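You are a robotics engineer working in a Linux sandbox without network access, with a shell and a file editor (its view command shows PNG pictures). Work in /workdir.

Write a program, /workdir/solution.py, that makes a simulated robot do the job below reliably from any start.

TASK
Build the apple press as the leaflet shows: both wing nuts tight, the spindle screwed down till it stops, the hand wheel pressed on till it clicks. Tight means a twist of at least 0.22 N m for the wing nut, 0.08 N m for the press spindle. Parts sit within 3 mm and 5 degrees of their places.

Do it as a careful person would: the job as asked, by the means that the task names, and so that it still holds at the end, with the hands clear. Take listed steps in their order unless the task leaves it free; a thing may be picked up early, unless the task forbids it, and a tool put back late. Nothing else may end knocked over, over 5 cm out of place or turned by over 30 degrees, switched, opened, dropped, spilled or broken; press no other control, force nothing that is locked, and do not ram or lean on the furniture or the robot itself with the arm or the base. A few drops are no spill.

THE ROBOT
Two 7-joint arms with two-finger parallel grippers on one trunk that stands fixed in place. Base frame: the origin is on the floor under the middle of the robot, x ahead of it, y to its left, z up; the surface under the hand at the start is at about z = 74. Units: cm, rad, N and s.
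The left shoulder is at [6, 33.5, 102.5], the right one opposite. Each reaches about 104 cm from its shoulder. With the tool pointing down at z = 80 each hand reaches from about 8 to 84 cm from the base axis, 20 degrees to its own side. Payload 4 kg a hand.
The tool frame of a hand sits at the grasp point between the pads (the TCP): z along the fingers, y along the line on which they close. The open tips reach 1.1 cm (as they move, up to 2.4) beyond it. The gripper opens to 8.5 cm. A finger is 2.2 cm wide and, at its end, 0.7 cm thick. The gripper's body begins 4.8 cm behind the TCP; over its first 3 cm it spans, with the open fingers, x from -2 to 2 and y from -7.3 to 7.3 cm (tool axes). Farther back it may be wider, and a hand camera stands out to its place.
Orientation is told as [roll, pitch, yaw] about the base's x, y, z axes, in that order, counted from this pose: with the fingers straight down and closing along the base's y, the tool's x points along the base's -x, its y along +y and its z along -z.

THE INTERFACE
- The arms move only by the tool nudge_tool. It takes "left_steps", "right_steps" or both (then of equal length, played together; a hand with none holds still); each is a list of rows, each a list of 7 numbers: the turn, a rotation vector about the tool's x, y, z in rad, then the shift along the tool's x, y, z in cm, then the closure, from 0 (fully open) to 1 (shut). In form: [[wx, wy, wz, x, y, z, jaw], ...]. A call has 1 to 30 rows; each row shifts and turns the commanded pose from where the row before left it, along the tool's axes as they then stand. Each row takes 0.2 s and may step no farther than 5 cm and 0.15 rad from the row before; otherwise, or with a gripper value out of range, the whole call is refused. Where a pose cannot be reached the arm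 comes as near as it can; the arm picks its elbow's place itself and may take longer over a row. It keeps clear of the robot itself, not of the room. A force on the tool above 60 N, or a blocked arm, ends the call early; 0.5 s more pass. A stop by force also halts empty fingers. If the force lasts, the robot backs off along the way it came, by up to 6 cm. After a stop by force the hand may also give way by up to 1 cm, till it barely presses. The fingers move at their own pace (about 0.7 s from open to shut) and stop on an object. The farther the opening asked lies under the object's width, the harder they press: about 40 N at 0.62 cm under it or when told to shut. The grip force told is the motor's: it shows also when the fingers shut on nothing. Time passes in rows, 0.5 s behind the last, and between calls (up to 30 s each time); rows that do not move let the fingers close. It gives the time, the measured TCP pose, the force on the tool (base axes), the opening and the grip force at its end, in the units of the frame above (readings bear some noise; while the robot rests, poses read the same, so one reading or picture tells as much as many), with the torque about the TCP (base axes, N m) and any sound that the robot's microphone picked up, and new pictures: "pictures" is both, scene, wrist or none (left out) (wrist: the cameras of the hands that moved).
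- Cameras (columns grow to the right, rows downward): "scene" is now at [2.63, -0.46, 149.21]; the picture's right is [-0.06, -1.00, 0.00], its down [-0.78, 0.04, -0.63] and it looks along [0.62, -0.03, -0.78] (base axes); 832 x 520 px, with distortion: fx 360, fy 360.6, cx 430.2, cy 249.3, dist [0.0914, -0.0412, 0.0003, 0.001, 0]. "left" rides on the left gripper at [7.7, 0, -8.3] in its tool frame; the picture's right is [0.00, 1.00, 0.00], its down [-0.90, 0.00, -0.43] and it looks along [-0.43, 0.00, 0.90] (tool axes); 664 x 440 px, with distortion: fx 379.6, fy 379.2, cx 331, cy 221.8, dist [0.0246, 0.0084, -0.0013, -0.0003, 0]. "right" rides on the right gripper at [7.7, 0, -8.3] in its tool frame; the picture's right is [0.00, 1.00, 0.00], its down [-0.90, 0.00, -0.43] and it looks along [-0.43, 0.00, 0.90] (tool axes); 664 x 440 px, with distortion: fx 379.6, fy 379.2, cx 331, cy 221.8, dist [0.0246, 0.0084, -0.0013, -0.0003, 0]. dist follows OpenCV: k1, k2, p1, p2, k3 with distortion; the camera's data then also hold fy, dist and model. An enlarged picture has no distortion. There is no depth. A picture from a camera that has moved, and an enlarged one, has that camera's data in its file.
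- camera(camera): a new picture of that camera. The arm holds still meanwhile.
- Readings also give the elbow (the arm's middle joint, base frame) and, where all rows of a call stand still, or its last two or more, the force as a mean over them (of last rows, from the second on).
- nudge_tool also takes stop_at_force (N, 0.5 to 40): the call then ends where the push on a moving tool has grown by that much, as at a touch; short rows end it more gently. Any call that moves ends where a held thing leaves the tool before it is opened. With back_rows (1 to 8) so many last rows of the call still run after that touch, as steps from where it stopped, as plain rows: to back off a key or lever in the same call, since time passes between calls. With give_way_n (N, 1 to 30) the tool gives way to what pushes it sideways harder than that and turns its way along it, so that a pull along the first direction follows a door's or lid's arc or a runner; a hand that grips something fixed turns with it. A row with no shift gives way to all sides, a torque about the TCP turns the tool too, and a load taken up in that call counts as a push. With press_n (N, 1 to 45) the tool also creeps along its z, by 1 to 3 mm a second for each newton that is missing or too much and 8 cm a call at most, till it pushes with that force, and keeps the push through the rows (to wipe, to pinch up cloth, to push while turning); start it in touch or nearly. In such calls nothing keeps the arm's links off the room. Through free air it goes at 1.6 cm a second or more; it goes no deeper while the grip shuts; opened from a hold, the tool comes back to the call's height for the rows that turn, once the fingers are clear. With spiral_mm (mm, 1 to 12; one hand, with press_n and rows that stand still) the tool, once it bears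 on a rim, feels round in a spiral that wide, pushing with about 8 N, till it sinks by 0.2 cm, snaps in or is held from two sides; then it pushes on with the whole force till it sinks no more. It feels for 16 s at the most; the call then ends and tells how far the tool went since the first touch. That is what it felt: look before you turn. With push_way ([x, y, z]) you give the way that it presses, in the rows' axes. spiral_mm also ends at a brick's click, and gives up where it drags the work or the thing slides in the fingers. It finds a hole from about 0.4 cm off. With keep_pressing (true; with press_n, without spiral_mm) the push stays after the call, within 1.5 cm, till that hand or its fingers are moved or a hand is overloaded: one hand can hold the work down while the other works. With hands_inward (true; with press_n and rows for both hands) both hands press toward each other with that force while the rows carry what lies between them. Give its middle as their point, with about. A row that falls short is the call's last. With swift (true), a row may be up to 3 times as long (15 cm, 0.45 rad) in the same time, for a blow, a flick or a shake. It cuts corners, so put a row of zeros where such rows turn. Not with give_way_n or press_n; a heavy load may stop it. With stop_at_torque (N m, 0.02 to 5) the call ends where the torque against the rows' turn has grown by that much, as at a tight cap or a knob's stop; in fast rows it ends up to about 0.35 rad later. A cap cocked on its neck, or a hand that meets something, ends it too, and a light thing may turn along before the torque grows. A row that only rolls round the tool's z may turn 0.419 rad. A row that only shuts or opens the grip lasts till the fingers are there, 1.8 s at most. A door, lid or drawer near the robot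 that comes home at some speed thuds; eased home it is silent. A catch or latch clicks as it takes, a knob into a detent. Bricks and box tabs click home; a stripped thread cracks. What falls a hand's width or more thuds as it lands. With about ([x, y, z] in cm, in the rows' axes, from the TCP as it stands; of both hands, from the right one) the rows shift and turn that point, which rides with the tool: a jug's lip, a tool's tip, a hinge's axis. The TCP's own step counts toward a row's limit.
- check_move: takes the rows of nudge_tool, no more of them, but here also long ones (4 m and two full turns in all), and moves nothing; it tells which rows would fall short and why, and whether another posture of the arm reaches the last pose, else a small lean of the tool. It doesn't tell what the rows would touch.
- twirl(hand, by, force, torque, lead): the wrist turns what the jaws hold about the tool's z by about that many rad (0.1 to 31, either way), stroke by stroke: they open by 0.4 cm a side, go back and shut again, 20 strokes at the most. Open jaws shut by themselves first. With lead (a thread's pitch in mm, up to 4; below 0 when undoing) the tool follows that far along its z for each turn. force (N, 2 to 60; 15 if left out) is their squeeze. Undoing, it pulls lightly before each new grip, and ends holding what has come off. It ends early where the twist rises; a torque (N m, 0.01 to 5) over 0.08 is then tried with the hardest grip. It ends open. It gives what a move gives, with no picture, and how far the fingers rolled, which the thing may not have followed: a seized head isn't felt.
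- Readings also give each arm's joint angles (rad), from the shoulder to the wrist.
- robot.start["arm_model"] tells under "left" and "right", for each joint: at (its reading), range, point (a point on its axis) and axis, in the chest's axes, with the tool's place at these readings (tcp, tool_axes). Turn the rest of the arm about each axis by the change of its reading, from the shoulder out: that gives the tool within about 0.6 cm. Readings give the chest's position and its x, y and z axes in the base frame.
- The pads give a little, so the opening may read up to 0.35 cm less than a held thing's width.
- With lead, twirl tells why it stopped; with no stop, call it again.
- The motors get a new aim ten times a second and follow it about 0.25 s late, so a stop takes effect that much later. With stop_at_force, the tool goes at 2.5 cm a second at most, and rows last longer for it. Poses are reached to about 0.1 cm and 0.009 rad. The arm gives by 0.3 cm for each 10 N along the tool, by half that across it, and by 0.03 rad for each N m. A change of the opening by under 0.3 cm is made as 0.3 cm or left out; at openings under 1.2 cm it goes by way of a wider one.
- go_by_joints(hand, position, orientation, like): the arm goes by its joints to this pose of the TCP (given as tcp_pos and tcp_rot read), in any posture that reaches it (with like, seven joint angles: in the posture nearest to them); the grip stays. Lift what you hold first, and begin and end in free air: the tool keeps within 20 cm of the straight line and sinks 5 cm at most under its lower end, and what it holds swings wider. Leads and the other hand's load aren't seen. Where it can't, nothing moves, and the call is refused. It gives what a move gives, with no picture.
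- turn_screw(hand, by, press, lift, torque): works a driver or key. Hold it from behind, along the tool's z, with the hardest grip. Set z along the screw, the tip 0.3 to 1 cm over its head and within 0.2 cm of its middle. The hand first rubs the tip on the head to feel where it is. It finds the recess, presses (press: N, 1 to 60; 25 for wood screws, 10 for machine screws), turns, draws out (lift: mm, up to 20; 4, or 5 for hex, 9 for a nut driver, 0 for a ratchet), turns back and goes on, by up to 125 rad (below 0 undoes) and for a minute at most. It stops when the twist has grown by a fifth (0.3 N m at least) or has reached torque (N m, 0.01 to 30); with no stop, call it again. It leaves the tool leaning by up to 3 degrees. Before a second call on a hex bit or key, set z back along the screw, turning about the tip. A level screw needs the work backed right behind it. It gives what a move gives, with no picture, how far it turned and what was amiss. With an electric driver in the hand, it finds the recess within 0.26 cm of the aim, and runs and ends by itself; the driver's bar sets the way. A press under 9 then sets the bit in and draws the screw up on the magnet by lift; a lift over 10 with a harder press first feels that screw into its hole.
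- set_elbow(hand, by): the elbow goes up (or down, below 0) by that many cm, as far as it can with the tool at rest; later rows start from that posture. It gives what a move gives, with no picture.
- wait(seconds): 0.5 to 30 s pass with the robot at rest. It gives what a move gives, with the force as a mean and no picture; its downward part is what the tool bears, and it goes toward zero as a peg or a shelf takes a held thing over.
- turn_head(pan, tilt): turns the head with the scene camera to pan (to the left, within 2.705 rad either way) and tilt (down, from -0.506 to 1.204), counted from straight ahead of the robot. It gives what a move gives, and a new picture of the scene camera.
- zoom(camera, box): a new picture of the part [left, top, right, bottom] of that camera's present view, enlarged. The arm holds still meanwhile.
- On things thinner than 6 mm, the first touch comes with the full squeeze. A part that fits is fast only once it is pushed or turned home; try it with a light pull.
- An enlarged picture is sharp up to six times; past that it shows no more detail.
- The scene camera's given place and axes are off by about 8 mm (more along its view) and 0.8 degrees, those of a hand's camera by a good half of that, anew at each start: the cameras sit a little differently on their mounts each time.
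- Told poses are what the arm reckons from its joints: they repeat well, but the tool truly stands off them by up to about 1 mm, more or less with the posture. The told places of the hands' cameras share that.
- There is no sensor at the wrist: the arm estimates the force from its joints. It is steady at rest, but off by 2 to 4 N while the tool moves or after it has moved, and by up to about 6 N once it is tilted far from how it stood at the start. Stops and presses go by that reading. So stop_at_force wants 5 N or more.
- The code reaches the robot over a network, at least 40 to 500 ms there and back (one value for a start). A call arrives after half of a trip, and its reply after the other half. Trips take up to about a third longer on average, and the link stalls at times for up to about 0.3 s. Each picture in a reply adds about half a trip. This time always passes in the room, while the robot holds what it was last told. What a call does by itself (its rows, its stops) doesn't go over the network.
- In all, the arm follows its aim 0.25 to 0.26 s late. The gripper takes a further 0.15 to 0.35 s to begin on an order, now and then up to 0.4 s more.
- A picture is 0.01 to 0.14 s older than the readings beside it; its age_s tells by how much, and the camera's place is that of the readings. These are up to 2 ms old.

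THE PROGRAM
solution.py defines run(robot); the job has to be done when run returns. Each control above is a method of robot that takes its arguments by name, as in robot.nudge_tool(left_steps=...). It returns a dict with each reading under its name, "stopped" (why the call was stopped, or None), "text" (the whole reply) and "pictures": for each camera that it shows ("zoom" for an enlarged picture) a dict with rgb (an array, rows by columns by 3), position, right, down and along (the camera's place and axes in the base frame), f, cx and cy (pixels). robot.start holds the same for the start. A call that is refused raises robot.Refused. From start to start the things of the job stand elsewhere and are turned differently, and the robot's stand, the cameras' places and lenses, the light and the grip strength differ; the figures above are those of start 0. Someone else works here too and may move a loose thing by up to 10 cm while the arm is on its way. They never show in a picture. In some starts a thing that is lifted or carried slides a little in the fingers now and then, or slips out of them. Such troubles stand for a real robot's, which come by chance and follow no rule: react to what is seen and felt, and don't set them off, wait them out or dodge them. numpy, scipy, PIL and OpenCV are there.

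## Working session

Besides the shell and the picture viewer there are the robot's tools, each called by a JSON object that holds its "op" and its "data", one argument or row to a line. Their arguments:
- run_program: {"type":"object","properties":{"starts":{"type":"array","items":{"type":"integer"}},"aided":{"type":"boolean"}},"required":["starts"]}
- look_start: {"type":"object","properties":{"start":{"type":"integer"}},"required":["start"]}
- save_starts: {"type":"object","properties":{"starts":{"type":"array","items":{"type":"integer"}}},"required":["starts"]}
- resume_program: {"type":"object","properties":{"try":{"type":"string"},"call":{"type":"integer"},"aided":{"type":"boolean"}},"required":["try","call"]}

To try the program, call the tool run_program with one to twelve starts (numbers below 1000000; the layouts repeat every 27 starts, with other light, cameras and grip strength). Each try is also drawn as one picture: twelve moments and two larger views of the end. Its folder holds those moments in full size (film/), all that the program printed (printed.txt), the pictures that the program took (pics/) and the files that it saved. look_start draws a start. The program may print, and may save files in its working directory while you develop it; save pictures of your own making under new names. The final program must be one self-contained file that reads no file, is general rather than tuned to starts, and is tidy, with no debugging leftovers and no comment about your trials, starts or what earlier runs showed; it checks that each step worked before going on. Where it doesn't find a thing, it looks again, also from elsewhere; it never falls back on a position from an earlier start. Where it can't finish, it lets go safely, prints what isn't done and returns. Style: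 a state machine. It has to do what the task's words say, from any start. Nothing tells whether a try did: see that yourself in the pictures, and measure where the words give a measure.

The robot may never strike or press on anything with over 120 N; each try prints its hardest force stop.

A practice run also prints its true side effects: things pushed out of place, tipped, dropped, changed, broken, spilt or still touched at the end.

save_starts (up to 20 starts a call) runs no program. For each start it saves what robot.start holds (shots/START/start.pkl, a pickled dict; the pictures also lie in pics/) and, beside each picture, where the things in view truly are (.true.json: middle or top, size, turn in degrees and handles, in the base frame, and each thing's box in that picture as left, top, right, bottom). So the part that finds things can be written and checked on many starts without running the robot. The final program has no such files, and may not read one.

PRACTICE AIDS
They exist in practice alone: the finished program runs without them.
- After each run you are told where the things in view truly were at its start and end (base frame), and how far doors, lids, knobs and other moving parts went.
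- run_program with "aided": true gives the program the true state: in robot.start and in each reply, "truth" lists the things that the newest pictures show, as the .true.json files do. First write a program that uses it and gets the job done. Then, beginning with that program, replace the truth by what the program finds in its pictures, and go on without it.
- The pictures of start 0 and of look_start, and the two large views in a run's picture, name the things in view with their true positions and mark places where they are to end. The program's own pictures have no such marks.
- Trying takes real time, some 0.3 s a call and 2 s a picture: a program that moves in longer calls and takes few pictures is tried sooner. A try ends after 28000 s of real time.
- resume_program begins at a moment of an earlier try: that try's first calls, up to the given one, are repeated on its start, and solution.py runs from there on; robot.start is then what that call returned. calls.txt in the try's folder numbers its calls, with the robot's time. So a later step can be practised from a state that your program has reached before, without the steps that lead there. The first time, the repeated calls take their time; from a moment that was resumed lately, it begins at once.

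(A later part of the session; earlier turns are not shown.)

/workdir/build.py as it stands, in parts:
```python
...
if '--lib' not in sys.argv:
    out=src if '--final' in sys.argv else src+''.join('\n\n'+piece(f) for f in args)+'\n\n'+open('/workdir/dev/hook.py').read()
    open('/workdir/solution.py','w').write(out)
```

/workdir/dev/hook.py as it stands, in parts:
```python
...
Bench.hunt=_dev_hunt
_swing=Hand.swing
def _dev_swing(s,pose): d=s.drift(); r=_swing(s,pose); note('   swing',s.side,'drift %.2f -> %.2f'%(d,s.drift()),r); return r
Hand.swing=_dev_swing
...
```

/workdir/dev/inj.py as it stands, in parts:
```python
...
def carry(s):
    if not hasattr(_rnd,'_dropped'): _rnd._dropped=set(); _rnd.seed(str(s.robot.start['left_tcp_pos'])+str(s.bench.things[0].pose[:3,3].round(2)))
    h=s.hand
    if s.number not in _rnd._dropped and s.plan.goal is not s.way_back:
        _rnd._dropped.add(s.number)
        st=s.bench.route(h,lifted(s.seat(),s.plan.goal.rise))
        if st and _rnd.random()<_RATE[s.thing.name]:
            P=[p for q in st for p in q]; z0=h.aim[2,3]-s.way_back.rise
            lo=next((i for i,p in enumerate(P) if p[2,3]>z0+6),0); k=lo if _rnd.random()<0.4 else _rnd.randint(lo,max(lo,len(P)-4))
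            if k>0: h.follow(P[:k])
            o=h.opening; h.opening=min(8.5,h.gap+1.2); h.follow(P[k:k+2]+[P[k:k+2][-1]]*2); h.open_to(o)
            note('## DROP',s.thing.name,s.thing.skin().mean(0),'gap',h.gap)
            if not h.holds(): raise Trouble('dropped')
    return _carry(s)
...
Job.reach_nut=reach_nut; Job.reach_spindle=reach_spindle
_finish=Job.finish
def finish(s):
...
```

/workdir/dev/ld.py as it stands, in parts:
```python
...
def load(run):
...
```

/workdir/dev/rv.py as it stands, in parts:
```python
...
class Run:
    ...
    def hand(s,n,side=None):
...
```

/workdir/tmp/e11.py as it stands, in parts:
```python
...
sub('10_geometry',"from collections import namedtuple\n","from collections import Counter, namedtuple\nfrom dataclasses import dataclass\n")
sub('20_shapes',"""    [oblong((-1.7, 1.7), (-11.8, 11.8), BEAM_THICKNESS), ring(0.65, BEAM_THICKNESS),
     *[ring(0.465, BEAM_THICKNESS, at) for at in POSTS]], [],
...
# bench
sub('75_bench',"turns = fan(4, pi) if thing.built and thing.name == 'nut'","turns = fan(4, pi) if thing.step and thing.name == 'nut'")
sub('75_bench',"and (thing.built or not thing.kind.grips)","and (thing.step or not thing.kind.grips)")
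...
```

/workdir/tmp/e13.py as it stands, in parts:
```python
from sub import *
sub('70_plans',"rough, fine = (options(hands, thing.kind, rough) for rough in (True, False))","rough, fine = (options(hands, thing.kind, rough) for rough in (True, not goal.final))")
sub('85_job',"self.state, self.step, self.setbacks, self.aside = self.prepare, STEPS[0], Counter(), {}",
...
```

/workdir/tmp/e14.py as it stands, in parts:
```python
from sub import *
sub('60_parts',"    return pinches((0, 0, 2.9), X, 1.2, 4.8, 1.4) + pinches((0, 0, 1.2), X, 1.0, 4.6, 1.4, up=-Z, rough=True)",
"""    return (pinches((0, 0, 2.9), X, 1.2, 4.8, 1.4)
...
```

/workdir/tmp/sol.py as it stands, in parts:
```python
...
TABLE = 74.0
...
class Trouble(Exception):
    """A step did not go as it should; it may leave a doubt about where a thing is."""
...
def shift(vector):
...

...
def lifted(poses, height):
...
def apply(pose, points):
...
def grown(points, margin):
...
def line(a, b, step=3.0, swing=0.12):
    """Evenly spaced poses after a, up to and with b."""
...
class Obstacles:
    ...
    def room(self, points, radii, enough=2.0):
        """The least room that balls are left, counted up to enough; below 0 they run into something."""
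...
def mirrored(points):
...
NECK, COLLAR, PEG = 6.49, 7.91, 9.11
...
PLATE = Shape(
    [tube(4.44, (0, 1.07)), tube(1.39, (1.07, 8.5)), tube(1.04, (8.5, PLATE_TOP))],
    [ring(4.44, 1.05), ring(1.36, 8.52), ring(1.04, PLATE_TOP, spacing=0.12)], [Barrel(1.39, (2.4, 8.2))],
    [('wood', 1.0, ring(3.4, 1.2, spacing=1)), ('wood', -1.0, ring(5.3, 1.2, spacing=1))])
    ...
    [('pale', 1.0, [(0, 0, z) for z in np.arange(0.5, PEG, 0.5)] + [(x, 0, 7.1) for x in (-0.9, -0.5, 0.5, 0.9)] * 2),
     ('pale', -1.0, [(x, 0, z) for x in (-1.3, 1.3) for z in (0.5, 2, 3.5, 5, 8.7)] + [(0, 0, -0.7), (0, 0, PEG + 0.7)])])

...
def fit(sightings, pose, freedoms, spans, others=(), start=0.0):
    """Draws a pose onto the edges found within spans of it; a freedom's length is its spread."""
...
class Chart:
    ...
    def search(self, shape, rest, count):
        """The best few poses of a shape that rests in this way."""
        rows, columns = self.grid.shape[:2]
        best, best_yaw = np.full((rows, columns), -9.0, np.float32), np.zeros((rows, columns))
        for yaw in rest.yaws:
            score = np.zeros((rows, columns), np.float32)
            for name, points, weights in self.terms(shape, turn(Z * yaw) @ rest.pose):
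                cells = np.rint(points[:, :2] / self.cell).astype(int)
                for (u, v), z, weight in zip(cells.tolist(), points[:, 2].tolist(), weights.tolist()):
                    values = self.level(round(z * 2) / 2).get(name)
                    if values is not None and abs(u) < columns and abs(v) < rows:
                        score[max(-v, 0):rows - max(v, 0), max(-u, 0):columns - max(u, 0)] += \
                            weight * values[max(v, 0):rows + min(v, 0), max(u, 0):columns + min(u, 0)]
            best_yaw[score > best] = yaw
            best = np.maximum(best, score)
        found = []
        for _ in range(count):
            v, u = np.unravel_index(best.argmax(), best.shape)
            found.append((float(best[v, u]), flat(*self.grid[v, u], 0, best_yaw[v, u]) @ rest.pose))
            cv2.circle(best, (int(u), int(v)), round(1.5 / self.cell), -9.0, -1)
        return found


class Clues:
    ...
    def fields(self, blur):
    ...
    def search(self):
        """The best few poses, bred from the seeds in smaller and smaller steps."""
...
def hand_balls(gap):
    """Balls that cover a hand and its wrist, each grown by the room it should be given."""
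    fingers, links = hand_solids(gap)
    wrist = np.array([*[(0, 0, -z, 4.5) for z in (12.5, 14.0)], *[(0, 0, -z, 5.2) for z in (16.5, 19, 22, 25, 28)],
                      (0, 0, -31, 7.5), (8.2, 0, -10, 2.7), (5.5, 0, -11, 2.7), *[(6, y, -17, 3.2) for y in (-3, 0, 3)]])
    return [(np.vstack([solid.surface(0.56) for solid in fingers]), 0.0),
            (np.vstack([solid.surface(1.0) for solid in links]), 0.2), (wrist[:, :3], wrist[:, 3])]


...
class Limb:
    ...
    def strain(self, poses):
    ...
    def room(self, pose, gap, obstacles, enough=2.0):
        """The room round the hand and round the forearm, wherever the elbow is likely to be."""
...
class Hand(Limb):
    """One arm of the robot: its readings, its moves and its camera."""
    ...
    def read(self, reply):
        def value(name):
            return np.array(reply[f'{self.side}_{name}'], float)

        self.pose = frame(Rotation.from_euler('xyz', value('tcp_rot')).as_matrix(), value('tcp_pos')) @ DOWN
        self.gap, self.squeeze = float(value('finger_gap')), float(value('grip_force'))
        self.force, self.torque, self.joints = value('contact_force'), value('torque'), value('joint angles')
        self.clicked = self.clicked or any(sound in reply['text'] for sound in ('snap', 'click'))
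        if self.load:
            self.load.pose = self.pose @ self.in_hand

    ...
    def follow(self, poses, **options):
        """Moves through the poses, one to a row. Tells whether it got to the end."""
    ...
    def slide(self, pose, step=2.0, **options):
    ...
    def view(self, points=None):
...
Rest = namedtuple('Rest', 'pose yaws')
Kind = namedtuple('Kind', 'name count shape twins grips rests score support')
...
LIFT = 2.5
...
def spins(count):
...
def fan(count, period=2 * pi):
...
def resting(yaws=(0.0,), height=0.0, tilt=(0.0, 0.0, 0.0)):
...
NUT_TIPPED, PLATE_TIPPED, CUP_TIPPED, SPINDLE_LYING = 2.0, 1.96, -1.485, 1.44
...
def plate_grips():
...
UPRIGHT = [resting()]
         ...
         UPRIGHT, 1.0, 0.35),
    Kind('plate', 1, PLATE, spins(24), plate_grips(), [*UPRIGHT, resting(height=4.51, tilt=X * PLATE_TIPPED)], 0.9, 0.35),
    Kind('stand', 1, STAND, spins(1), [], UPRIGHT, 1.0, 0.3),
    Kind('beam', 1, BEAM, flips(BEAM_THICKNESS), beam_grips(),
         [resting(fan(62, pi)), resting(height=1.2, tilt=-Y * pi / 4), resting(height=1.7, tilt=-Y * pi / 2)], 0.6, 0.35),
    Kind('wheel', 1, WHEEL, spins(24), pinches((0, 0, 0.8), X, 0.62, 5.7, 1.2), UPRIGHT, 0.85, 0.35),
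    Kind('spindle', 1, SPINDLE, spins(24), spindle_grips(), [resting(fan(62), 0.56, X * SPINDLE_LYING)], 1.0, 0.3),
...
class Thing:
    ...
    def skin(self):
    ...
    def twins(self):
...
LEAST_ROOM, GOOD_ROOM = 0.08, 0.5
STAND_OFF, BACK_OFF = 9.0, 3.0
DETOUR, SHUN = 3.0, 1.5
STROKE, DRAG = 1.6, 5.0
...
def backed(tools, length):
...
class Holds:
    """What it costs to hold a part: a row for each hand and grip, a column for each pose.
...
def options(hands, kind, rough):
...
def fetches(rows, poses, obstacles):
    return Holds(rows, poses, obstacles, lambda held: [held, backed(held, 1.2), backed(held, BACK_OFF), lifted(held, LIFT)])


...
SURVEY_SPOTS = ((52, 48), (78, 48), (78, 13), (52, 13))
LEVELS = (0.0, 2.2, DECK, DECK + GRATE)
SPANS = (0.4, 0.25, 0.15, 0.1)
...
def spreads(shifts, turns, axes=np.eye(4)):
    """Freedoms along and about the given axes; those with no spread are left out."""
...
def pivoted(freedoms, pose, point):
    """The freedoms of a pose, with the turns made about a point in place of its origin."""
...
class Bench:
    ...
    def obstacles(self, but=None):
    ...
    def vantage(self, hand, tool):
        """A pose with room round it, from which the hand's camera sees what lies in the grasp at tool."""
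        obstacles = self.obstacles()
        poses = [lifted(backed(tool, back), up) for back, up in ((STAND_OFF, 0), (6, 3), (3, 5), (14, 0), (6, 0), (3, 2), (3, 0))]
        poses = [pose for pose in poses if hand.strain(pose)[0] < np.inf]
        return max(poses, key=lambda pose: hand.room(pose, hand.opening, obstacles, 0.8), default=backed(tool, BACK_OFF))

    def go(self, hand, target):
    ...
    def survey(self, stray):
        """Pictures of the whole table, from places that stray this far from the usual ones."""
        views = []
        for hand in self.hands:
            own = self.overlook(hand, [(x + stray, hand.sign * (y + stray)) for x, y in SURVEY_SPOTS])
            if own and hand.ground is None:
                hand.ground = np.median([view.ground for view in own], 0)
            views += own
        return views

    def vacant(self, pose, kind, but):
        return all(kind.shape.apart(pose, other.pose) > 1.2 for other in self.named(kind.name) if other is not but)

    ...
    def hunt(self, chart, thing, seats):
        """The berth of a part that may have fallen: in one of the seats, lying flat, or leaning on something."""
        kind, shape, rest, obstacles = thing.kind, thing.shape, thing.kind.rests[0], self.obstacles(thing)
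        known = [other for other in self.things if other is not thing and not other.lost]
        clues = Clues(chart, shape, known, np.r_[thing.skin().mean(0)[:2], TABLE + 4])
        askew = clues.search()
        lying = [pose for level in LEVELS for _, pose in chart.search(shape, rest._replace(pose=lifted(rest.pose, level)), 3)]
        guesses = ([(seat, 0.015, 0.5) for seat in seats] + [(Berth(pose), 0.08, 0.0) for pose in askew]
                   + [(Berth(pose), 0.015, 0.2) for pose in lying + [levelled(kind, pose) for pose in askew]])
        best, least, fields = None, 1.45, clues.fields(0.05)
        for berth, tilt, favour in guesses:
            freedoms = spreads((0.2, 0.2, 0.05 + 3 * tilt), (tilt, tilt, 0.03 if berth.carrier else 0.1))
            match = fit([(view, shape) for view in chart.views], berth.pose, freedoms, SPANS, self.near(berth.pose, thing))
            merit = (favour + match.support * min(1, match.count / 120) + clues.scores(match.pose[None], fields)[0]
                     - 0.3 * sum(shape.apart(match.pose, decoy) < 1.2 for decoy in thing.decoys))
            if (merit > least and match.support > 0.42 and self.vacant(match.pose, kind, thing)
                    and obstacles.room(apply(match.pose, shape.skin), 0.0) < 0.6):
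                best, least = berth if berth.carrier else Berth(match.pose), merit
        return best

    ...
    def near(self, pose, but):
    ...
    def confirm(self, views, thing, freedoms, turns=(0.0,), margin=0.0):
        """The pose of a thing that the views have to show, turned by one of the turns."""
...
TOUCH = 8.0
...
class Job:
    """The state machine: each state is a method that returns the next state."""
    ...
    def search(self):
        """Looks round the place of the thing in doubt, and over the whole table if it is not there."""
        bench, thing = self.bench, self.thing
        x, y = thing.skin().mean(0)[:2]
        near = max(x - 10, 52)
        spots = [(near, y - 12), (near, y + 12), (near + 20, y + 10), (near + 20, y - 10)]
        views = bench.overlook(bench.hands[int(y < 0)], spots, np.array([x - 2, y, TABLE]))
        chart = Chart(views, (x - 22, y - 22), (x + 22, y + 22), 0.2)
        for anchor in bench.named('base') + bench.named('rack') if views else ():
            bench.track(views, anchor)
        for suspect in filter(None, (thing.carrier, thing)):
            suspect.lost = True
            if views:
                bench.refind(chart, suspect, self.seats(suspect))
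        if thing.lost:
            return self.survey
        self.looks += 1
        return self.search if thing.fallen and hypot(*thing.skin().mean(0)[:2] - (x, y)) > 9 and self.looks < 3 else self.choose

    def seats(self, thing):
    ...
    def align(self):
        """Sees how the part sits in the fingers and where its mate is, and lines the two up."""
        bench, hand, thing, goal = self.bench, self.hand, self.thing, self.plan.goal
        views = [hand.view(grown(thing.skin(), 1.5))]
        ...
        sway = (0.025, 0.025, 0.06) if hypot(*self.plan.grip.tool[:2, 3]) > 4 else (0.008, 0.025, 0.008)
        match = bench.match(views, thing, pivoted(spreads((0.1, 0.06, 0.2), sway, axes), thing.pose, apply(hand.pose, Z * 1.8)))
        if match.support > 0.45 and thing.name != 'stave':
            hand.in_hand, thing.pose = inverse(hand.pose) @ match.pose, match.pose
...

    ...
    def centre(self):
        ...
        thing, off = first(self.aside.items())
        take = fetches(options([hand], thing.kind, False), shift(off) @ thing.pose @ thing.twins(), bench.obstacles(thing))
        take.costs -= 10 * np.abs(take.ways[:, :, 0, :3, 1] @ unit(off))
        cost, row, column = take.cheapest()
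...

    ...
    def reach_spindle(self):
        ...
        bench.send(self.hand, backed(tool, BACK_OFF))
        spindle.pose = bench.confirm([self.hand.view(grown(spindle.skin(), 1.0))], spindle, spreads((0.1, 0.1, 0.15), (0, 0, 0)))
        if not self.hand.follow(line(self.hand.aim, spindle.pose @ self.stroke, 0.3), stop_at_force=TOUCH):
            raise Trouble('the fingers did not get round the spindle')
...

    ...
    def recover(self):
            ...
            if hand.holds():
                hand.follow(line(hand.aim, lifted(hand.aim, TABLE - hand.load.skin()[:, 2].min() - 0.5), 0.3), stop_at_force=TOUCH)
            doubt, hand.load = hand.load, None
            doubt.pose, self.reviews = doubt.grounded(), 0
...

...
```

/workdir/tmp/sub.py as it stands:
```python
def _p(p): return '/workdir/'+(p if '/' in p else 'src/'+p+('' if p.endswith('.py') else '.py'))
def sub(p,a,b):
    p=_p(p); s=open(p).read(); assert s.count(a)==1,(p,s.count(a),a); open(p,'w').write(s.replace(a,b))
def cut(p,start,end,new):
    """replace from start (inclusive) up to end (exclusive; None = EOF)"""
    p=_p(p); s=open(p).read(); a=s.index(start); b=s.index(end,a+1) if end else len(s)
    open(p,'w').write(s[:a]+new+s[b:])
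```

```bash
cd /workdir/tmp && cat > e16.py <<'E'
from sub import *
sub('20_shapes',"""     ('pale', -1.0, [(x, 0, z) for x in (-1.3, 1.3) for z in (0.5, 2, 3.5, 5, 8.7)] + [(0, 0, -0.7), (0, 0, PEG + 0.7)])])""",
"""     ('pale', -1.0, mirrored([(1.3, 0, z) for z in (0.5, 2, 3.5, 5, 8.7)]) + [(0, 0, -0.7), (0, 0, PEG + 0.7)])])""")
sub('40_arm',"""                      (0, 0, -31, 7.5), (8.2, 0, -10, 2.7), (5.5, 0, -11, 2.7), *[(6, y, -17, 3.2) for y in (-3, 0, 3)]])""",
"""                      (0, 0, -31, 7.5), (8.2, 0, -10, 2.7), (5.5, 0, -11, 2.7),
                      *[(6, y, -17, 3.2) for y in (-3, 0, 3)]])""")
sub('60_parts',"""    Kind('plate', 1, PLATE, spins(24), plate_grips(), [*UPRIGHT, resting(height=4.51, tilt=X * PLATE_TIPPED)], 0.9, 0.35),""",
"""    Kind('plate', 1, PLATE, spins(24), plate_grips(),
         [*UPRIGHT, resting(height=4.51, tilt=X * PLATE_TIPPED)], 0.9, 0.35),""")
sub('60_parts',"""         [resting(fan(62, pi)), resting(height=1.2, tilt=-Y * pi / 4), resting(height=1.7, tilt=-Y * pi / 2)], 0.6, 0.35),""",
"""         [resting(fan(62, pi)), resting(height=1.2, tilt=-Y * pi / 4), resting(height=1.7, tilt=-Y * pi / 2)],
         0.6, 0.35),""")
sub('70_plans',"""    return Holds(rows, poses, obstacles, lambda held: [held, backed(held, 1.2), backed(held, BACK_OFF), lifted(held, LIFT)])""",
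"""    return Holds(rows, poses, obstacles,
                 lambda held: [held, backed(held, 1.2), backed(held, BACK_OFF), lifted(held, LIFT)])""")
sub('75_bench',"""        found = []
        for first, extra in itertools.product([pose, backed(pose, 7), *[shift(step) @ pose for step in sidesteps]], (0, 5, 10, 16)):
""","""        found, firsts = [], [pose, backed(pose, 7), *[shift(step) @ pose for step in sidesteps]]
        for first, extra in itertools.product(firsts, (0, 5, 10, 16)):
""")
sub('75_bench',"""        obstacles = self.obstacles()
        poses = [lifted(backed(tool, back), up) for back, up in ((STAND_OFF, 0), (6, 3), (3, 5), (14, 0), (6, 0), (3, 2), (3, 0))]
        poses = [pose for pose in poses if hand.strain(pose)[0] < np.inf]
        return max(poses, key=lambda pose: hand.room(pose, hand.opening, obstacles, 0.8), default=backed(tool, BACK_OFF))
""","""        obstacles, poses = self.obstacles(), [lifted(backed(tool, back), up) for back, up in STAND_OFFS]
        return max((pose for pose in poses if hand.strain(pose)[0] < np.inf),
                   key=lambda pose: hand.room(pose, hand.opening, obstacles, 0.8), default=backed(tool, BACK_OFF))
""")
sub('75_bench',"LEVELS = (0.0,","STAND_OFFS = ((9, 0), (6, 3), (3, 5), (14, 0), (6, 0), (3, 2), (3, 0))\nLEVELS = (0.0,")
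sub('70_plans',"STAND_OFF, BACK_OFF = 9.0, 3.0\n","BACK_OFF = 3.0\n")
sub('75_bench',"""        lying = [pose for level in LEVELS for _, pose in chart.search(shape, rest._replace(pose=lifted(rest.pose, level)), 3)]
""","""        lying = [pose for level in LEVELS
                 for _, pose in chart.search(shape, Rest(lifted(rest.pose, level), rest.yaws), 3)]
""")
sub('75_bench',"""            match = fit([(view, shape) for view in chart.views], berth.pose, freedoms, SPANS, self.near(berth.pose, thing))
""","""            match = fit(sightings, berth.pose, freedoms, SPANS, self.near(berth.pose, thing))
""")
sub('75_bench',"""        best, least, fields = None, 1.45, clues.fields(0.05)
""","""        sightings, fields = [(view, shape) for view in chart.views], clues.fields(0.05)
        best, least = None, 1.45
""")
sub('75_bench',"""            views += own
        return views
""","""            views += own
        if not views:
            raise Trouble('the table cannot be looked over')
        return views
""")
sub('85_job',"""        return self.search if thing.fallen and hypot(*thing.skin().mean(0)[:2] - (x, y)) > 9 and self.looks < 3 else self.choose
""","""        seen_from_afar = thing.fallen and hypot(*thing.skin().mean(0)[:2] - (x, y)) > 9
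        return self.search if seen_from_afar and self.looks < 3 else self.choose
""")
sub('85_job',"""        match = bench.match(views, thing, pivoted(spreads((0.1, 0.06, 0.2), sway, axes), thing.pose, apply(hand.pose, Z * 1.8)))
""","""        freedoms = pivoted(spreads((0.1, 0.06, 0.2), sway, axes), thing.pose, apply(hand.pose, Z * 1.8))
        match = bench.match(views, thing, freedoms)
""")
sub('85_job',"""        take = fetches(options([hand], thing.kind, False), shift(off) @ thing.pose @ thing.twins(), bench.obstacles(thing))
""","""        poses = shift(off) @ thing.pose @ thing.twins()
        take = fetches(options([hand], thing.kind, False), poses, bench.obstacles(thing))
""")
sub('85_job',"""        spindle.pose = bench.confirm([self.hand.view(grown(spindle.skin(), 1.0))], spindle, spreads((0.1, 0.1, 0.15), (0, 0, 0)))
""","""        views = [self.hand.view(grown(spindle.skin(), 1.0))]
        spindle.pose = bench.confirm(views, spindle, spreads((0.1, 0.1, 0.15), (0, 0, 0)))
""")
sub('85_job',"""                hand.follow(line(hand.aim, lifted(hand.aim, TABLE - hand.load.skin()[:, 2].min() - 0.5), 0.3), stop_at_force=TOUCH)
""","""                height = hand.load.skin()[:, 2].min() - TABLE
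                hand.slide(lifted(hand.aim, -height - 0.5), 0.3, stop_at_force=TOUCH)
""")
sub('50_hand',"""        self.gap, self.squeeze = float(value('finger_gap')), float(value('grip_force'))
        self.force, self.torque, self.joints = value('contact_force'), value('torque'), value('joint angles')
""","""        self.gap, self.torque, self.joints = float(value('finger_gap')), value('torque'), value('joint angles')
""")
sub('dev/hook.py',"_swing=Hand.swing\n","""_read=Hand.read
def _dev_read(s,r): _read(s,r); s.squeeze=float(r[s.side+'_grip_force']); s.force=np.array(r[s.side+'_contact_force'],float)
Hand.read=_dev_read
_swing=Hand.swing
""")
# the injection for the new Job
s=open('../dev/inj.py').read()
s=s.replace("s.number not in _rnd._dropped","s.step not in _rnd._dropped").replace("_rnd._dropped.add(s.number)","_rnd._dropped.add(s.step)")
a=s.index('_finish=Job.finish'); b=s.index('_STOP=')
s=s[:a]+s[b:]
open('../dev/inj.py','w').write(s)
E
python3 e16.py; cd ..; python3 build.py --final; awk 'length>120{print FILENAME": "FNR": "length}' src/*.py; grep -n STAND_OFF src/*.py; cat dev/brief.py; timeout 300 python3 dev/offline.py 0 | cut -c1-700
```

```text
src/75_bench.py:7:STAND_OFFS = ((9, 0), (6, 3), (3, 5), (14, 0), (6, 0), (3, 2), (3, 0))
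src/75_bench.py:97:        obstacles, poses = self.obstacles(), [lifted(backed(tool, back), up) for back, up in STAND_OFFS]
import sys,glob,re
# one line per move; python3 dev/brief.py NNN[_startS] [from call] [to call]
lo,hi=[int(a) for a in sys.argv[2:4]]+[0,10**6][len(sys.argv[2:4]):]
for d in sorted(glob.glob('/workdir/runs/%s*'%sys.argv[1])):
    print('#',d.split('/')[-1]); line=''; best={}
    for l in open(d+'/log.txt'):
        l=re.sub(' +',' ',l.strip()).replace('[ ','[').replace(' ]',']'); l=re.sub(r'(\d\.\d\d)\d',r'\1',l); n=l.split(']')[0][1:].split(' ')[0]; t=l.split('] ',1)[-1]
        if n.isdigit() and not lo<=int(n)<=hi: continue
        if t.startswith('== PLAN'): print(line); w=t.split(); line='%s %s%s %s'%(n,w[3][:3],'*' if 'STAGE' in t else '',[x for x in w if x in('left','right')][0][0].upper())+'/'.join(t.split('lean ')[1].split()[:2]); fast=0
        elif t.startswith('match'):
            w=t.split()
            if not globals().get('fast'): line+=' %s%s'%(w[1][0],w[3][1:])
        elif t.startswith('reach'): fast=1; line+=' {'+' '.join(t.split()[1:4])+'}'
        elif t.startswith('turn'): line+=' %.2f'%float(t.split(']')[0].split()[-1])
        elif t.startswith('twist') or t.startswith('<nudge_tool> hardest press'): pass
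        elif t.startswith('truth'): line+=' T'+t[t.index('['):t.index(']')+1]+'t'+t.split('tilt ')[1].split()[0]
        elif t.startswith('insert d'): line+=' i%.2f'%float(t.split(']')[0].split()[-1])
        elif t.startswith('swing'): line+=' ~'+t.split()[3]
        elif t.startswith(('find','grasp','insert','survey','cpu','choose','END','>> recover')) or 'FORCE' in t and 'heard' not in t: pass
        elif 'torque' in t: line+=' tq'
        else: line+=' |'+n+' '+t.replace('; the commanded pose is now the measured one','')[:130]
    print(line)
0 [68. -5.] nu*:R20/20r=8.2 cu:R0/0=0.0 pa:R15/15=0.1 st:R40/40=0.7 st:R12/12=0.5 st:L12/12=0.7 st:R15/15=0.5 st:L15/15=1.0 st:L18/18=0.6 st:L12/12=0.3 st:L12/12=0.3 st:L4/4=0.7 st:L12/12=0.3 ho:L15/15=1.1 pl:L22/22=0.1 be:R28/28=0.9 nu:R24/66=1.7[R0] nu:R24/66=3.7[L4] sp:R58/25=1.0[R22] wh:R22/22=0.9[R8] 30s
```

```bash
cd /workdir && python3 build.py && cp -r src tmp/src_027
```

```text
(no output)
```

{"op": "run_program", "data": {
  "starts": [106,107,108,109,110,111,112,113]
}}

```text
start 106: the program ran to its end; ended at 1814 s after 1004 calls; force stops 0; side effects: none; picture: runs/027_start106/film.png
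truly, at the start (base frame, cm): steel juice cup middle [63.5, -39.4, 75.8], turned -12.0 degrees; juice pan middle [72.4, -25.1, 75.3], turned -102.0 degrees; basket stave middle [53.0, 33.9, 79.1], turned -80.0 degrees; basket stave middle [53.7, 30.0, 79.1], turned -80.0 degrees; basket stave middle [54.4, 26.1, 79.1], turned -80.0 degrees; basket stave middle [55.1, 22.1, 79.1], turned -80.0 degrees; basket stave middle [55.8, 18.2, 79.1], turned -80.0 degrees; basket stave middle [57.9, 34.8, 79.1], turned -80.0 degrees; basket stave middle [58.6, 30.9, 79.1], turned -80.0 degrees; basket stave middle [59.3, 26.9, 79.1], turned -80.0 degrees; basket stave middle [60.0, 23.0, 79.1], turned -80.0 degrees; basket stave middle [60.7, 19.1, 79.1], turned -80.0 degrees; basket hoop middle [76.4, 24.7, 74.9], turned -137.0 degrees; pressing plate middle [89.5, 43.3, 78.3], turned 139.0 degrees; cross beam middle [53.6, -28.9, 75.0], turned -82.0 degrees; wing nut middle [51.8, -0.8, 74.7], turned -139.0 degrees
truly, at the end (base frame, cm): steel juice cup middle [60.6, 0.1, 77.0], turned 76.0 degrees; juice pan middle [71.0, 0.0, 80.9], turned -90.0 degrees; basket stave middle [67.2, -0.1, 84.5], turned -90.0 degrees; basket stave middle [70.8, -5.0, 84.5], turned -18.0 degrees; basket stave middle [74.0, 4.9, 84.5], turned -18.0 degrees; basket stave middle [73.9, -5.0, 84.5], turned -162.0 degrees; basket stave middle [77.6, 0.0, 84.5], turned -90.0 degrees; basket stave middle [68.1, 3.0, 84.5], turned 54.0 degrees; basket stave middle [68.2, -3.1, 84.5], turned -54.0 degrees; basket stave middle [70.7, 4.9, 84.5], turned 18.0 degrees; basket stave middle [76.6, 3.0, 84.5], turned -54.0 degrees; basket stave middle [76.6, -3.1, 84.5], turned -126.0 degrees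; basket hoop middle [72.4, 0.0, 88.5], turned -151.0 degrees; pressing plate middle [72.5, -0.1, 85.9], turned 79.0 degrees; cross beam middle [72.4, 0.0, 93.4], turned -90.0 degrees; wing nut middle [72.5, -10.1, 95.5], turned 59.0 degrees
The apple press is built.

start 107: the program ran to its end; ended at 1773 s after 969 calls; force stops 0; side effects: none; picture: runs/027_start107/film.png
truly, at the start (base frame, cm): steel juice cup middle [81.1, -36.1, 75.8], turned -162.0 degrees; juice pan middle [69.5, -7.4, 75.3], turned -90.0 degrees; basket stave middle [49.0, 47.3, 79.1], turned -88.0 degrees; basket stave middle [49.2, 43.3, 79.1], turned -88.0 degrees; basket stave middle [49.4, 39.3, 79.1], turned -88.0 degrees; basket stave middle [49.5, 35.3, 79.1], turned -88.0 degrees; basket stave middle [49.7, 31.3, 79.1], turned -88.0 degrees; basket stave middle [54.0, 47.5, 79.1], turned -88.0 degrees; basket stave middle [54.2, 43.5, 79.1], turned -88.0 degrees; basket stave middle [54.4, 39.5, 79.1], turned -88.0 degrees; basket stave middle [54.5, 35.5, 79.1], turned -88.0 degrees; basket stave middle [54.7, 31.5, 79.1], turned -88.0 degrees; basket hoop middle [68.1, 38.1, 74.9], turned -106.0 degrees; pressing plate middle [67.4, 62.3, 78.3], turned -157.0 degrees; cross beam middle [45.6, -2.9, 75.0], turned 94.0 degrees; wing nut middle [56.7, -7.9, 74.7], turned -93.0 degrees
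truly, at the end (base frame, cm): steel juice cup middle [55.9, 15.1, 77.0], turned -147.0 degrees; juice pan middle [66.0, 15.1, 80.9], turned -90.0 degrees; basket stave middle [71.6, 18.1, 84.5], turned 125.0 degrees; basket stave middle [69.0, 20.0, 84.5], turned 161.0 degrees; basket stave middle [69.0, 10.1, 84.5], turned -162.0 degrees; basket stave middle [63.1, 12.0, 84.5], turned 126.0 degrees; basket stave middle [65.8, 20.0, 84.5], turned 18.0 degrees; basket stave middle [71.5, 12.0, 84.5], turned -126.0 degrees; basket stave middle [62.1, 15.1, 84.5], turned 90.0 degrees; basket stave middle [65.7, 10.1, 84.5], turned 162.0 degrees; basket stave middle [63.1, 18.1, 84.5], turned -126.0 degrees; basket stave middle [72.5, 15.0, 84.5], turned -90.0 degrees; basket hoop middle [67.4, 15.1, 88.5], turned 179.0 degrees; pressing plate middle [67.6, 15.0, 85.9], turned 158.0 degrees; cross beam middle [67.5, 15.0, 93.4], turned 90.0 degrees; wing nut middle [67.5, 25.1, 95.5], turned 82.0 degrees
The apple press is built.

start 108: the program ran to its end; ended at 1951 s after 1157 calls; force stops 0; side effects: none; picture: runs/027_start108/film.png
truly, at the start (base frame, cm): steel juice cup middle [59.2, -59.5, 75.8], turned 124.0 degrees; juice pan middle [70.5, -29.8, 75.3], turned -86.0 degrees; basket stave middle [51.0, 35.5, 79.1], turned -88.0 degrees; basket stave middle [51.1, 31.5, 79.1], turned -88.0 degrees; basket stave middle [51.2, 27.5, 79.1], turned -88.0 degrees; basket stave middle [51.3, 23.5, 79.1], turned -88.0 degrees; basket stave middle [51.5, 19.5, 79.1], turned -88.0 degrees; basket stave middle [56.0, 35.7, 79.1], turned -88.0 degrees; basket stave middle [56.1, 31.7, 79.1], turned -88.0 degrees; basket stave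 middle [56.2, 27.7, 79.1], turned -88.0 degrees; basket stave middle [56.3, 23.7, 79.1], turned -88.0 degrees; basket stave middle [56.5, 19.7, 79.1], turned -88.0 degrees; basket hoop middle [72.4, 20.5, 74.9], turned -164.0 degrees; pressing plate middle [70.4, 44.2, 78.3], turned 41.0 degrees; cross beam middle [56.2, -33.4, 75.0], turned 89.0 degrees; wing nut middle [80.3, -2.1, 74.7], turned 66.0 degrees
truly, at the end (base frame, cm): steel juice cup middle [55.9, -5.0, 77.0], turned -132.0 degrees; juice pan middle [66.1, -4.9, 80.9], turned -90.0 degrees; basket stave middle [65.9, 0.0, 84.5], turned 18.0 degrees; basket stave middle [65.9, -9.9, 84.5], turned -18.0 degrees; basket stave middle [71.7, -1.8, 84.5], turned -54.0 degrees; basket stave middle [71.7, -8.0, 84.5], turned -126.0 degrees; basket stave middle [69.2, -9.9, 84.5], turned -162.0 degrees; basket stave middle [62.4, -5.0, 84.5], turned -90.0 degrees; basket stave middle [63.3, -1.9, 84.5], turned 54.0 degrees; basket stave middle [63.4, -8.0, 84.5], turned -54.0 degrees; basket stave middle [69.1, 0.0, 84.5], turned -18.0 degrees; basket stave middle [72.7, -4.9, 84.5], turned -90.0 degrees; basket hoop middle [67.7, -4.9, 88.5], turned -179.0 degrees; pressing plate middle [67.3, -5.1, 85.9], turned 41.0 degrees; cross beam middle [67.5, -5.1, 93.4], turned 90.0 degrees; wing nut middle [67.5, -15.1, 95.5], turned 88.0 degrees
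The apple press is built.

start 109: the program ran to its end; ended at 1607 s after 734 calls; force stops 0; side effects: none; picture: runs/027_start109/film.png
truly, at the start (base frame, cm): steel juice cup middle [71.0, -45.8, 75.8], turned -87.0 degrees; juice pan middle [74.0, -21.1, 75.3], turned -96.0 degrees; basket stave middle [52.0, 46.2, 79.1], turned -89.0 degrees; basket stave middle [52.1, 42.2, 79.1], turned -89.0 degrees; basket stave middle [52.2, 38.2, 79.1], turned -89.0 degrees; basket stave middle [52.3, 34.2, 79.1], turned -89.0 degrees; basket stave middle [52.4, 30.2, 79.1], turned -89.0 degrees; basket stave middle [57.0, 46.3, 79.1], turned -89.0 degrees; basket stave middle [57.1, 42.3, 79.1], turned -89.0 degrees; basket stave middle [57.2, 38.3, 79.1], turned -89.0 degrees; basket stave middle [57.3, 34.3, 79.1], turned -89.0 degrees; basket stave middle [57.4, 30.3, 79.1], turned -89.0 degrees; basket hoop middle [70.5, 27.5, 74.9], turned 114.0 degrees; pressing plate middle [71.9, 45.7, 78.3], turned -104.0 degrees; cross beam middle [53.6, -20.1, 75.0], turned 126.0 degrees; wing nut middle [47.2, 0.9, 74.7], turned 121.0 degrees
truly, at the end (base frame, cm): steel juice cup middle [55.8, 5.1, 77.0], turned 8.0 degrees; juice pan middle [66.2, 5.0, 80.9], turned -90.0 degrees; basket stave middle [69.3, 0.1, 84.5], turned -162.0 degrees; basket stave middle [66.1, 0.1, 84.5], turned 162.0 degrees; basket stave middle [69.3, 10.0, 84.5], turned 162.0 degrees; basket stave middle [63.5, 8.1, 84.5], turned -126.0 degrees; basket stave middle [71.8, 1.9, 84.5], turned 54.0 degrees; basket stave middle [71.8, 8.1, 84.5], turned 127.0 degrees; basket stave middle [63.5, 1.9, 84.5], turned 126.0 degrees; basket stave middle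 [62.4, 5.0, 84.5], turned 90.0 degrees; basket stave middle [66.0, 10.0, 84.5], turned 18.0 degrees; basket hoop middle [67.7, 5.0, 88.5], turned 85.0 degrees; pressing plate middle [67.5, 5.1, 85.9], turned -104.0 degrees; cross beam middle [67.6, 5.1, 93.4], turned 90.0 degrees; wing nut middle [67.5, -5.1, 95.5], turned 60.0 degrees; wing nut middle [57.9, -42.0, 74.7], turned -92.0 degrees
Not done: nut, spindle, wheel. Last trouble: the base or the nut was not found.

start 110: the program ran to its end; ended at 1974 s after 1049 calls; force stops 0; side effects: none; picture: runs/027_start110/film.png
truly, at the start (base frame, cm): steel juice cup middle [54.3, -47.6, 75.8], turned 10.0 degrees; juice pan middle [71.0, -23.9, 75.3], turned -90.0 degrees; basket stave middle [50.0, 34.3, 79.1], turned -73.0 degrees; basket stave middle [51.1, 30.4, 79.1], turned -73.0 degrees; basket stave middle [52.3, 26.6, 79.1], turned -73.0 degrees; basket stave middle [53.4, 22.8, 79.1], turned -73.0 degrees; basket stave middle [54.6, 18.9, 79.1], turned -73.0 degrees; basket stave middle [54.7, 35.7, 79.1], turned -73.0 degrees; basket stave middle [55.9, 31.9, 79.1], turned -73.0 degrees; basket stave middle [57.1, 28.0, 79.1], turned -73.0 degrees; basket stave middle [58.2, 24.2, 79.1], turned -73.0 degrees; basket stave middle [59.4, 20.4, 79.1], turned -73.0 degrees; basket hoop middle [74.9, 22.0, 74.9], turned -93.0 degrees; pressing plate middle [86.0, 42.0, 78.3], turned 107.0 degrees; cross beam middle [50.4, -31.0, 75.0], turned -87.0 degrees; wing nut middle [59.7, -39.9, 74.7], turned -135.0 degrees
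truly, at the end (base frame, cm): steel juice cup middle [55.9, 0.0, 77.0], turned 115.0 degrees; juice pan middle [66.1, 0.1, 80.9], turned -90.0 degrees; basket stave middle [65.9, 5.0, 84.5], turned 18.0 degrees; basket stave middle [71.7, -3.0, 84.5], turned -126.0 degrees; basket stave middle [69.1, 5.0, 84.5], turned -18.0 degrees; basket stave middle [69.1, -4.9, 84.5], turned -162.0 degrees; basket stave middle [72.7, 0.1, 84.5], turned -90.0 degrees; basket stave middle [62.3, 0.1, 84.5], turned -90.0 degrees; basket stave middle [63.3, 3.2, 84.5], turned 54.0 degrees; basket stave middle [63.3, -3.0, 84.5], turned -54.0 degrees; basket stave middle [65.9, -4.9, 84.5], turned -18.0 degrees; basket stave middle [71.7, 3.1, 84.5], turned -54.0 degrees; basket hoop middle [67.5, 0.0, 88.5], turned -93.0 degrees; pressing plate middle [67.6, 0.0, 85.9], turned 33.0 degrees; cross beam middle [67.5, 0.0, 93.4], turned -90.0 degrees; wing nut middle [67.5, -10.1, 95.5], turned 96.0 degrees
Not done: the hoop is 0.27 cm off its place.

start 111: the program ran to its end; ended at 2116 s after 1079 calls; force stops 0; side effects: none; picture: runs/027_start111/film.png
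truly, at the start (base frame, cm): steel juice cup middle [59.5, -41.0, 75.8], turned -164.0 degrees; juice pan middle [75.4, -21.3, 75.3], turned -90.0 degrees; basket stave middle [52.2, 42.8, 79.1], turned -83.0 degrees; basket stave middle [52.7, 38.9, 79.1], turned -83.0 degrees; basket stave middle [53.2, 34.9, 79.1], turned -83.0 degrees; basket stave middle [53.7, 30.9, 79.1], turned -83.0 degrees; basket stave middle [54.2, 27.0, 79.1], turned -83.0 degrees; basket stave middle [57.2, 43.5, 79.1], turned -83.0 degrees; basket stave middle [57.7, 39.5, 79.1], turned -83.0 degrees; basket stave middle [58.2, 35.5, 79.1], turned -83.0 degrees; basket stave middle [58.7, 31.6, 79.1], turned -83.0 degrees; basket stave middle [59.2, 27.6, 79.1], turned -83.0 degrees; basket hoop middle [71.0, 25.8, 74.9], turned 84.0 degrees; pressing plate middle [81.8, 43.3, 78.3], turned -59.0 degrees; cross beam middle [53.5, -13.7, 75.0], turned 94.0 degrees; wing nut middle [60.4, -12.6, 74.7], turned 170.0 degrees
truly, at the end (base frame, cm): steel juice cup middle [60.7, 5.2, 77.0], turned -92.0 degrees; juice pan middle [71.2, 5.0, 80.9], turned -90.0 degrees; basket stave middle [71.0, 10.0, 84.5], turned 18.0 degrees; basket stave middle [71.0, 0.1, 84.5], turned -18.0 degrees; basket stave middle [76.8, 8.1, 84.5], turned -54.0 degrees; basket stave middle [76.8, 2.0, 84.5], turned -126.0 degrees; basket stave middle [77.8, 5.0, 84.5], turned -90.0 degrees; basket stave middle [68.4, 8.1, 84.5], turned -126.0 degrees; basket stave middle [67.4, 5.1, 84.5], turned -90.0 degrees; basket stave middle [68.4, 2.0, 84.5], turned -54.0 degrees; basket stave middle [74.2, 10.0, 84.5], turned -18.0 degrees; basket stave middle [74.2, 0.1, 84.5], turned -162.0 degrees; basket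 hoop middle [72.6, 5.1, 88.5], turned 70.0 degrees; pressing plate middle [72.8, 5.0, 85.9], turned -89.0 degrees; cross beam middle [72.4, 5.1, 93.4], turned 90.0 degrees; wing nut middle [72.5, -5.1, 95.5], turned 46.0 degrees
Not done: the hoop is 0.36 cm off its place.

start 112: the program ran to its end; ended at 1759 s after 692 calls; force stops 0; side effects: none; picture: runs/027_start112/film.png
truly, at the start (base frame, cm): steel juice cup middle [68.4, -46.3, 75.8], turned 23.0 degrees; juice pan middle [71.7, -20.1, 75.3], turned -78.0 degrees; basket stave middle [54.3, 43.0, 79.1], turned -89.0 degrees; basket stave middle [54.4, 39.0, 79.1], turned -89.0 degrees; basket stave middle [54.5, 35.0, 79.1], turned -89.0 degrees; basket stave middle [54.5, 31.0, 79.1], turned -89.0 degrees; basket stave middle [54.6, 27.0, 79.1], turned -89.0 degrees; basket stave middle [59.3, 43.1, 79.1], turned -89.0 degrees; basket stave middle [59.4, 39.1, 79.1], turned -89.0 degrees; basket stave middle [59.5, 35.1, 79.1], turned -89.0 degrees; basket stave middle [59.5, 31.1, 79.1], turned -89.0 degrees; basket stave middle [59.6, 27.1, 79.1], turned -89.0 degrees; basket hoop middle [73.9, 26.1, 74.9], turned 80.0 degrees; pressing plate middle [72.1, 44.9, 78.3], turned -130.0 degrees; cross beam middle [54.2, -21.9, 75.0], turned -86.0 degrees; wing nut middle [82.8, 1.1, 74.7], turned 54.0 degrees
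truly, at the end (base frame, cm): steel juice cup middle [55.8, 5.0, 77.0], turned 113.0 degrees; juice pan middle [66.0, 5.0, 80.9], turned -90.0 degrees; basket stave middle [71.6, 8.0, 84.5], turned 126.0 degrees; basket stave middle [65.7, 10.0, 84.5], turned -162.0 degrees; basket stave middle [63.2, 8.1, 84.5], turned -126.0 degrees; basket stave middle [71.6, 1.9, 84.5], turned 54.0 degrees; basket stave middle [69.0, 9.9, 84.5], turned -18.0 degrees; basket stave middle [68.9, 0.1, 84.5], turned -162.0 degrees; basket stave middle [65.7, 0.0, 84.5], turned 162.0 degrees; basket stave middle [62.2, 5.0, 84.5], turned 90.0 degrees; basket stave middle [63.2, 1.9, 84.5], turned -54.0 degrees; basket stave middle [72.5, 5.0, 84.5], turned -90.0 degrees; basket hoop middle [67.4, 5.0, 88.5], turned 35.0 degrees; pressing plate middle [67.4, 5.0, 85.9], turned -130.0 degrees; cross beam middle [67.5, 4.9, 93.4], turned -90.0 degrees; wing nut middle [82.3, 2.6, 74.7], turned 30.0 degrees
Not done: nut, spindle, wheel. Last trouble: the nut has no place to be taken by.

start 113: the program ran to its end; ended at 1924 s after 1067 calls; force stops 0; side effects: none; picture: runs/027_start113/film.png
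truly, at the start (base frame, cm): steel juice cup middle [62.5, -43.8, 75.8], turned 31.0 degrees; juice pan middle [74.2, -13.2, 75.3], turned 91.0 degrees; basket stave middle [55.1, 46.1, 79.1], turned -115.0 degrees; basket stave middle [53.4, 42.5, 79.1], turned -115.0 degrees; basket stave middle [51.7, 38.8, 79.1], turned -115.0 degrees; basket stave middle [49.9, 35.2, 79.1], turned -115.0 degrees; basket stave middle [48.2, 31.6, 79.1], turned -115.0 degrees; basket stave middle [59.6, 43.9, 79.1], turned -115.0 degrees; basket stave middle [57.9, 40.3, 79.1], turned -115.0 degrees; basket stave middle [56.2, 36.7, 79.1], turned -115.0 degrees; basket stave middle [54.5, 33.1, 79.1], turned -115.0 degrees; basket stave middle [52.8, 29.5, 79.1], turned -115.0 degrees; basket hoop middle [73.0, 37.0, 74.9], turned 168.0 degrees; pressing plate middle [71.2, 56.4, 78.3], turned -128.0 degrees; cross beam middle [48.5, -16.6, 75.0], turned -86.0 degrees; wing nut middle [65.7, -37.2, 74.7], turned -2.0 degrees
truly, at the end (base frame, cm): steel juice cup middle [55.8, 10.0, 77.0], turned 103.0 degrees; juice pan middle [66.2, 10.0, 80.9], turned -90.0 degrees; basket stave middle [66.1, 5.1, 84.5], turned 162.0 degrees; basket stave middle [66.0, 14.9, 84.5], turned -162.0 degrees; basket stave middle [63.4, 7.0, 84.5], turned 126.0 degrees; basket stave middle [63.4, 13.1, 84.5], turned -126.0 degrees; basket stave middle [62.4, 10.0, 84.5], turned 90.0 degrees; basket stave middle [72.8, 10.0, 84.5], turned 90.0 degrees; basket stave middle [69.2, 5.1, 84.5], turned -162.0 degrees; basket stave middle [69.2, 15.0, 84.5], turned 162.0 degrees; basket stave middle [71.8, 7.0, 84.5], turned -126.0 degrees; basket stave middle [71.8, 13.1, 84.5], turned 126.0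 degrees; basket hoop middle [67.6, 10.1, 88.5], turned 137.0 degrees; pressing plate middle [67.5, 10.0, 85.9], turned -158.0 degrees; cross beam middle [67.5, 10.0, 93.4], turned -90.0 degrees; wing nut middle [67.5, 20.1, 95.5], turned 61.0 degrees
The apple press is built.
```

```bash
cd /workdir
python3 dev/brief.py 027_start109 300 | cut -c1-900; python3 dev/brief.py 027_start112 300 | cut -c1-1500; head -22 runs/027_start109/log.txt | grep -E "nut|survey" | cut -c1-200
```

```text
# 027_start109
 s.87 p.74 i0.01 s.91
307 sta L0/0 s.91 s.90 s.85 p.78 i-0.00 s.89
327 hoo L8/8 h.97 h.98 h.91 p.54 i-0.08 h.94
349 pla L15/15 p.96 p.83 p.89 h.89 i-0.16 p.66 |370 >> review b.66 c.90 h.95 p.69 |374 >> centre |382 >> review b.62 c.86 h.95 p.65
386 bea L22/22 b.94 b.97 b.82 b.68 i-0.10 b.92
407 nut L28/62 n.76 n.79 n.78 b.00 b.00 i0.04 n.75 {right lean 4} 20.97 20.94 20.86 20.79 20.73 20.68 20.63 20.56 20.49 20.43 20.37 20.31 tq |556 <nudge_tool> stopped in row 2 (right hand): the held thing left the tool F [0. 1.8 0.1] T [-0.27 0.19 -0.07] |563 <nudge_tool> stopped in row 1 (right hand): the held thing left the tool F [-1.7 1.3 0.4] T [-0.26 -0.11 -0.13] |580 <nudge_tool> stopped in row 2 (right hand): the held thing left the tool F [0.1 0.3 -0.9] T [-0.28 0.08 -0.01] 20.27 tq |595 <nudge_tool> stopped in row 2 (right hand): the held thing left the tool F [-2.1 -1.4 0.9] T [-0.02 -0.23 -0.07] 20.30
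596 nut* R0/0 n.71 n.77 |604 !! TROUBLE in grasp : the fingers missed the nut |606 >> search b.58 r.00 r.00 n.26 |615 hunt nut [58.26 -42.14 74.75] tilt 115 |615 search cpu 12 |615 >> drag |619 !! TROUBLE in drag : the nut has no place to be taken by |619 >> search ~0.68 b.58 r.00 r.00 n.51 |630 hunt nut [58.11 -42.11 74.78] tilt 115 |630 search cpu 11 |630 >> drag |634 !! TROUBLE in drag : the nut has no place to be taken by |634 >> search b.58 r.00 r.00 n.52 |643 hunt nut [58.06 -42.14 74.82] tilt 114 |643 search cpu 11 |643 >> drag |647 !! TROUBLE in drag : the nut has no place to be taken by |647 >> search b.58 r.00 r.00 n.50 |656 hunt nut None |656 search cpu 9 |656 >> survey ~0.71 ~0.62 n.45 |676 hunt nut None |676 !! TROUBLE in choose : the base or the nut was not found |676 >> survey n.44 |694 hunt nut None |694 !! TROUBLE in choose : the base or the nut was not found |694 >> sur
# 027_start112
 h.93
303 pla L15/15 p.91 p.80 p.85 h.77 i-0.04 p.65 |324 >> review b.59 c.63 h.93 p.63
328 bea L28/28 b.99 b.00 b.87 b.74 i0.14 b.87
373 nut* R24/24 n.80 n.74 n.73 i-0.02 n.76
393 nut L24/66 n.82 n.94 n.88 b.80 i0.08 n.78 {right lean 4} 21.22 21.16 21.10 21.02 20.95 20.92 20.80 20.56 20.70 20.65 20.62 20.50 tq |544 <nudge_tool> stopped in row 1 (right hand): the held thing left the tool F [-2.3 1.5 -1.6] T [-0.09 -0.25 -0.08] |551 <nudge_tool> stopped in row 2 (right hand): the held thing left the tool F [-1.6 0.3 -2.] T [0.09 -0.05 0.11] |559 <nudge_tool> stopped in row 2 (right hand): the held thing left the tool F [-2.7 1.2 -1.3] T [-0.07 -0.41 -0.02] 20.48 tq |569 <nudge_tool> stopped in row 1 (right hand): the held thing left the tool F [-1.5 0.8 -1.4] T [0.16 0.03 0.26] |570 <nudge_tool> stopped in row 2 (right hand): the held thing left the tool F [-0.9 1.7 -2.1] T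 [-0.15 -0.18 0.1] |575 <nudge_tool> stopped in row 2 (right hand): the held thing left the tool F [-2.2 2.3 -2.] T [0.02 -0.25 -0.02] 20.50
576 nut* R28/28 n.84 n.84 |583 !! TROUBLE in grasp : the fingers missed the nut |585 >> search b.67 r.66 r.89 n.83 |595 hunt nut [83.20 0.73 74.82] tilt 89 |595 search cpu 16 |595 >> drag |599 !! TROUBLE in drag : the nut has no place to be taken by |599 >> search b.66 r.00 r.00 n.86 |611 hunt nut [83.03 1.05 74.78] tilt 89 |611 search cpu 22 |611 >> drag |615 !! TROUBLE in drag : the nut has no place to be taken by |615 >> search b.60 r.75 r.75 n.82 |624 hunt nut [82.82 1.38 74.81] tilt 90 |624 search cpu 17 |624 >> drag |629 !! TROUBLE in drag : the nut has no place to be taken by |629 >> search b.62 r.80 r.89 n.86 |640 hunt nut [82.61 1.79 74.85] tilt 88 |640 search cpu 13 |640 >> drag |645 !! TROUBLE in drag : the nut has no place to be taken by |645 >> search b.65 r.52 n.86 |655 hunt nut [82.50 2.04 74.83] tilt 90 |655 search cpu 14 |655 >> drag |660 !! TROUBLE in drag : the nut has no place to be taken by |660 >> search b.69 r.00 r.95 n.85 |670 hunt nut [82.38 2.29 74.83] tilt 90 |670 search cpu 12 |670 >> drag |675 !! TROUBLE in drag : the nut has no place to be taken by |675 >> search b.63 r.96 n.85 |685 hunt nut [82.38 2.28 74.80] tilt 90 |685 search cpu 9 |685 >> drag |690 !! TROUBLE in drag : the nut has no place to be taken by |690 >> finish
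[16 33] >> survey
[35 65]    find nut (array([46.274,  0.291, 74.75 ]), 120, array([0., 1., 0.]))
[35 65]    find nut (array([ 59.269, -40.272,  74.75 ]), -15, array([0., 1., 0.]))
[35 65]    survey cpu 25
```

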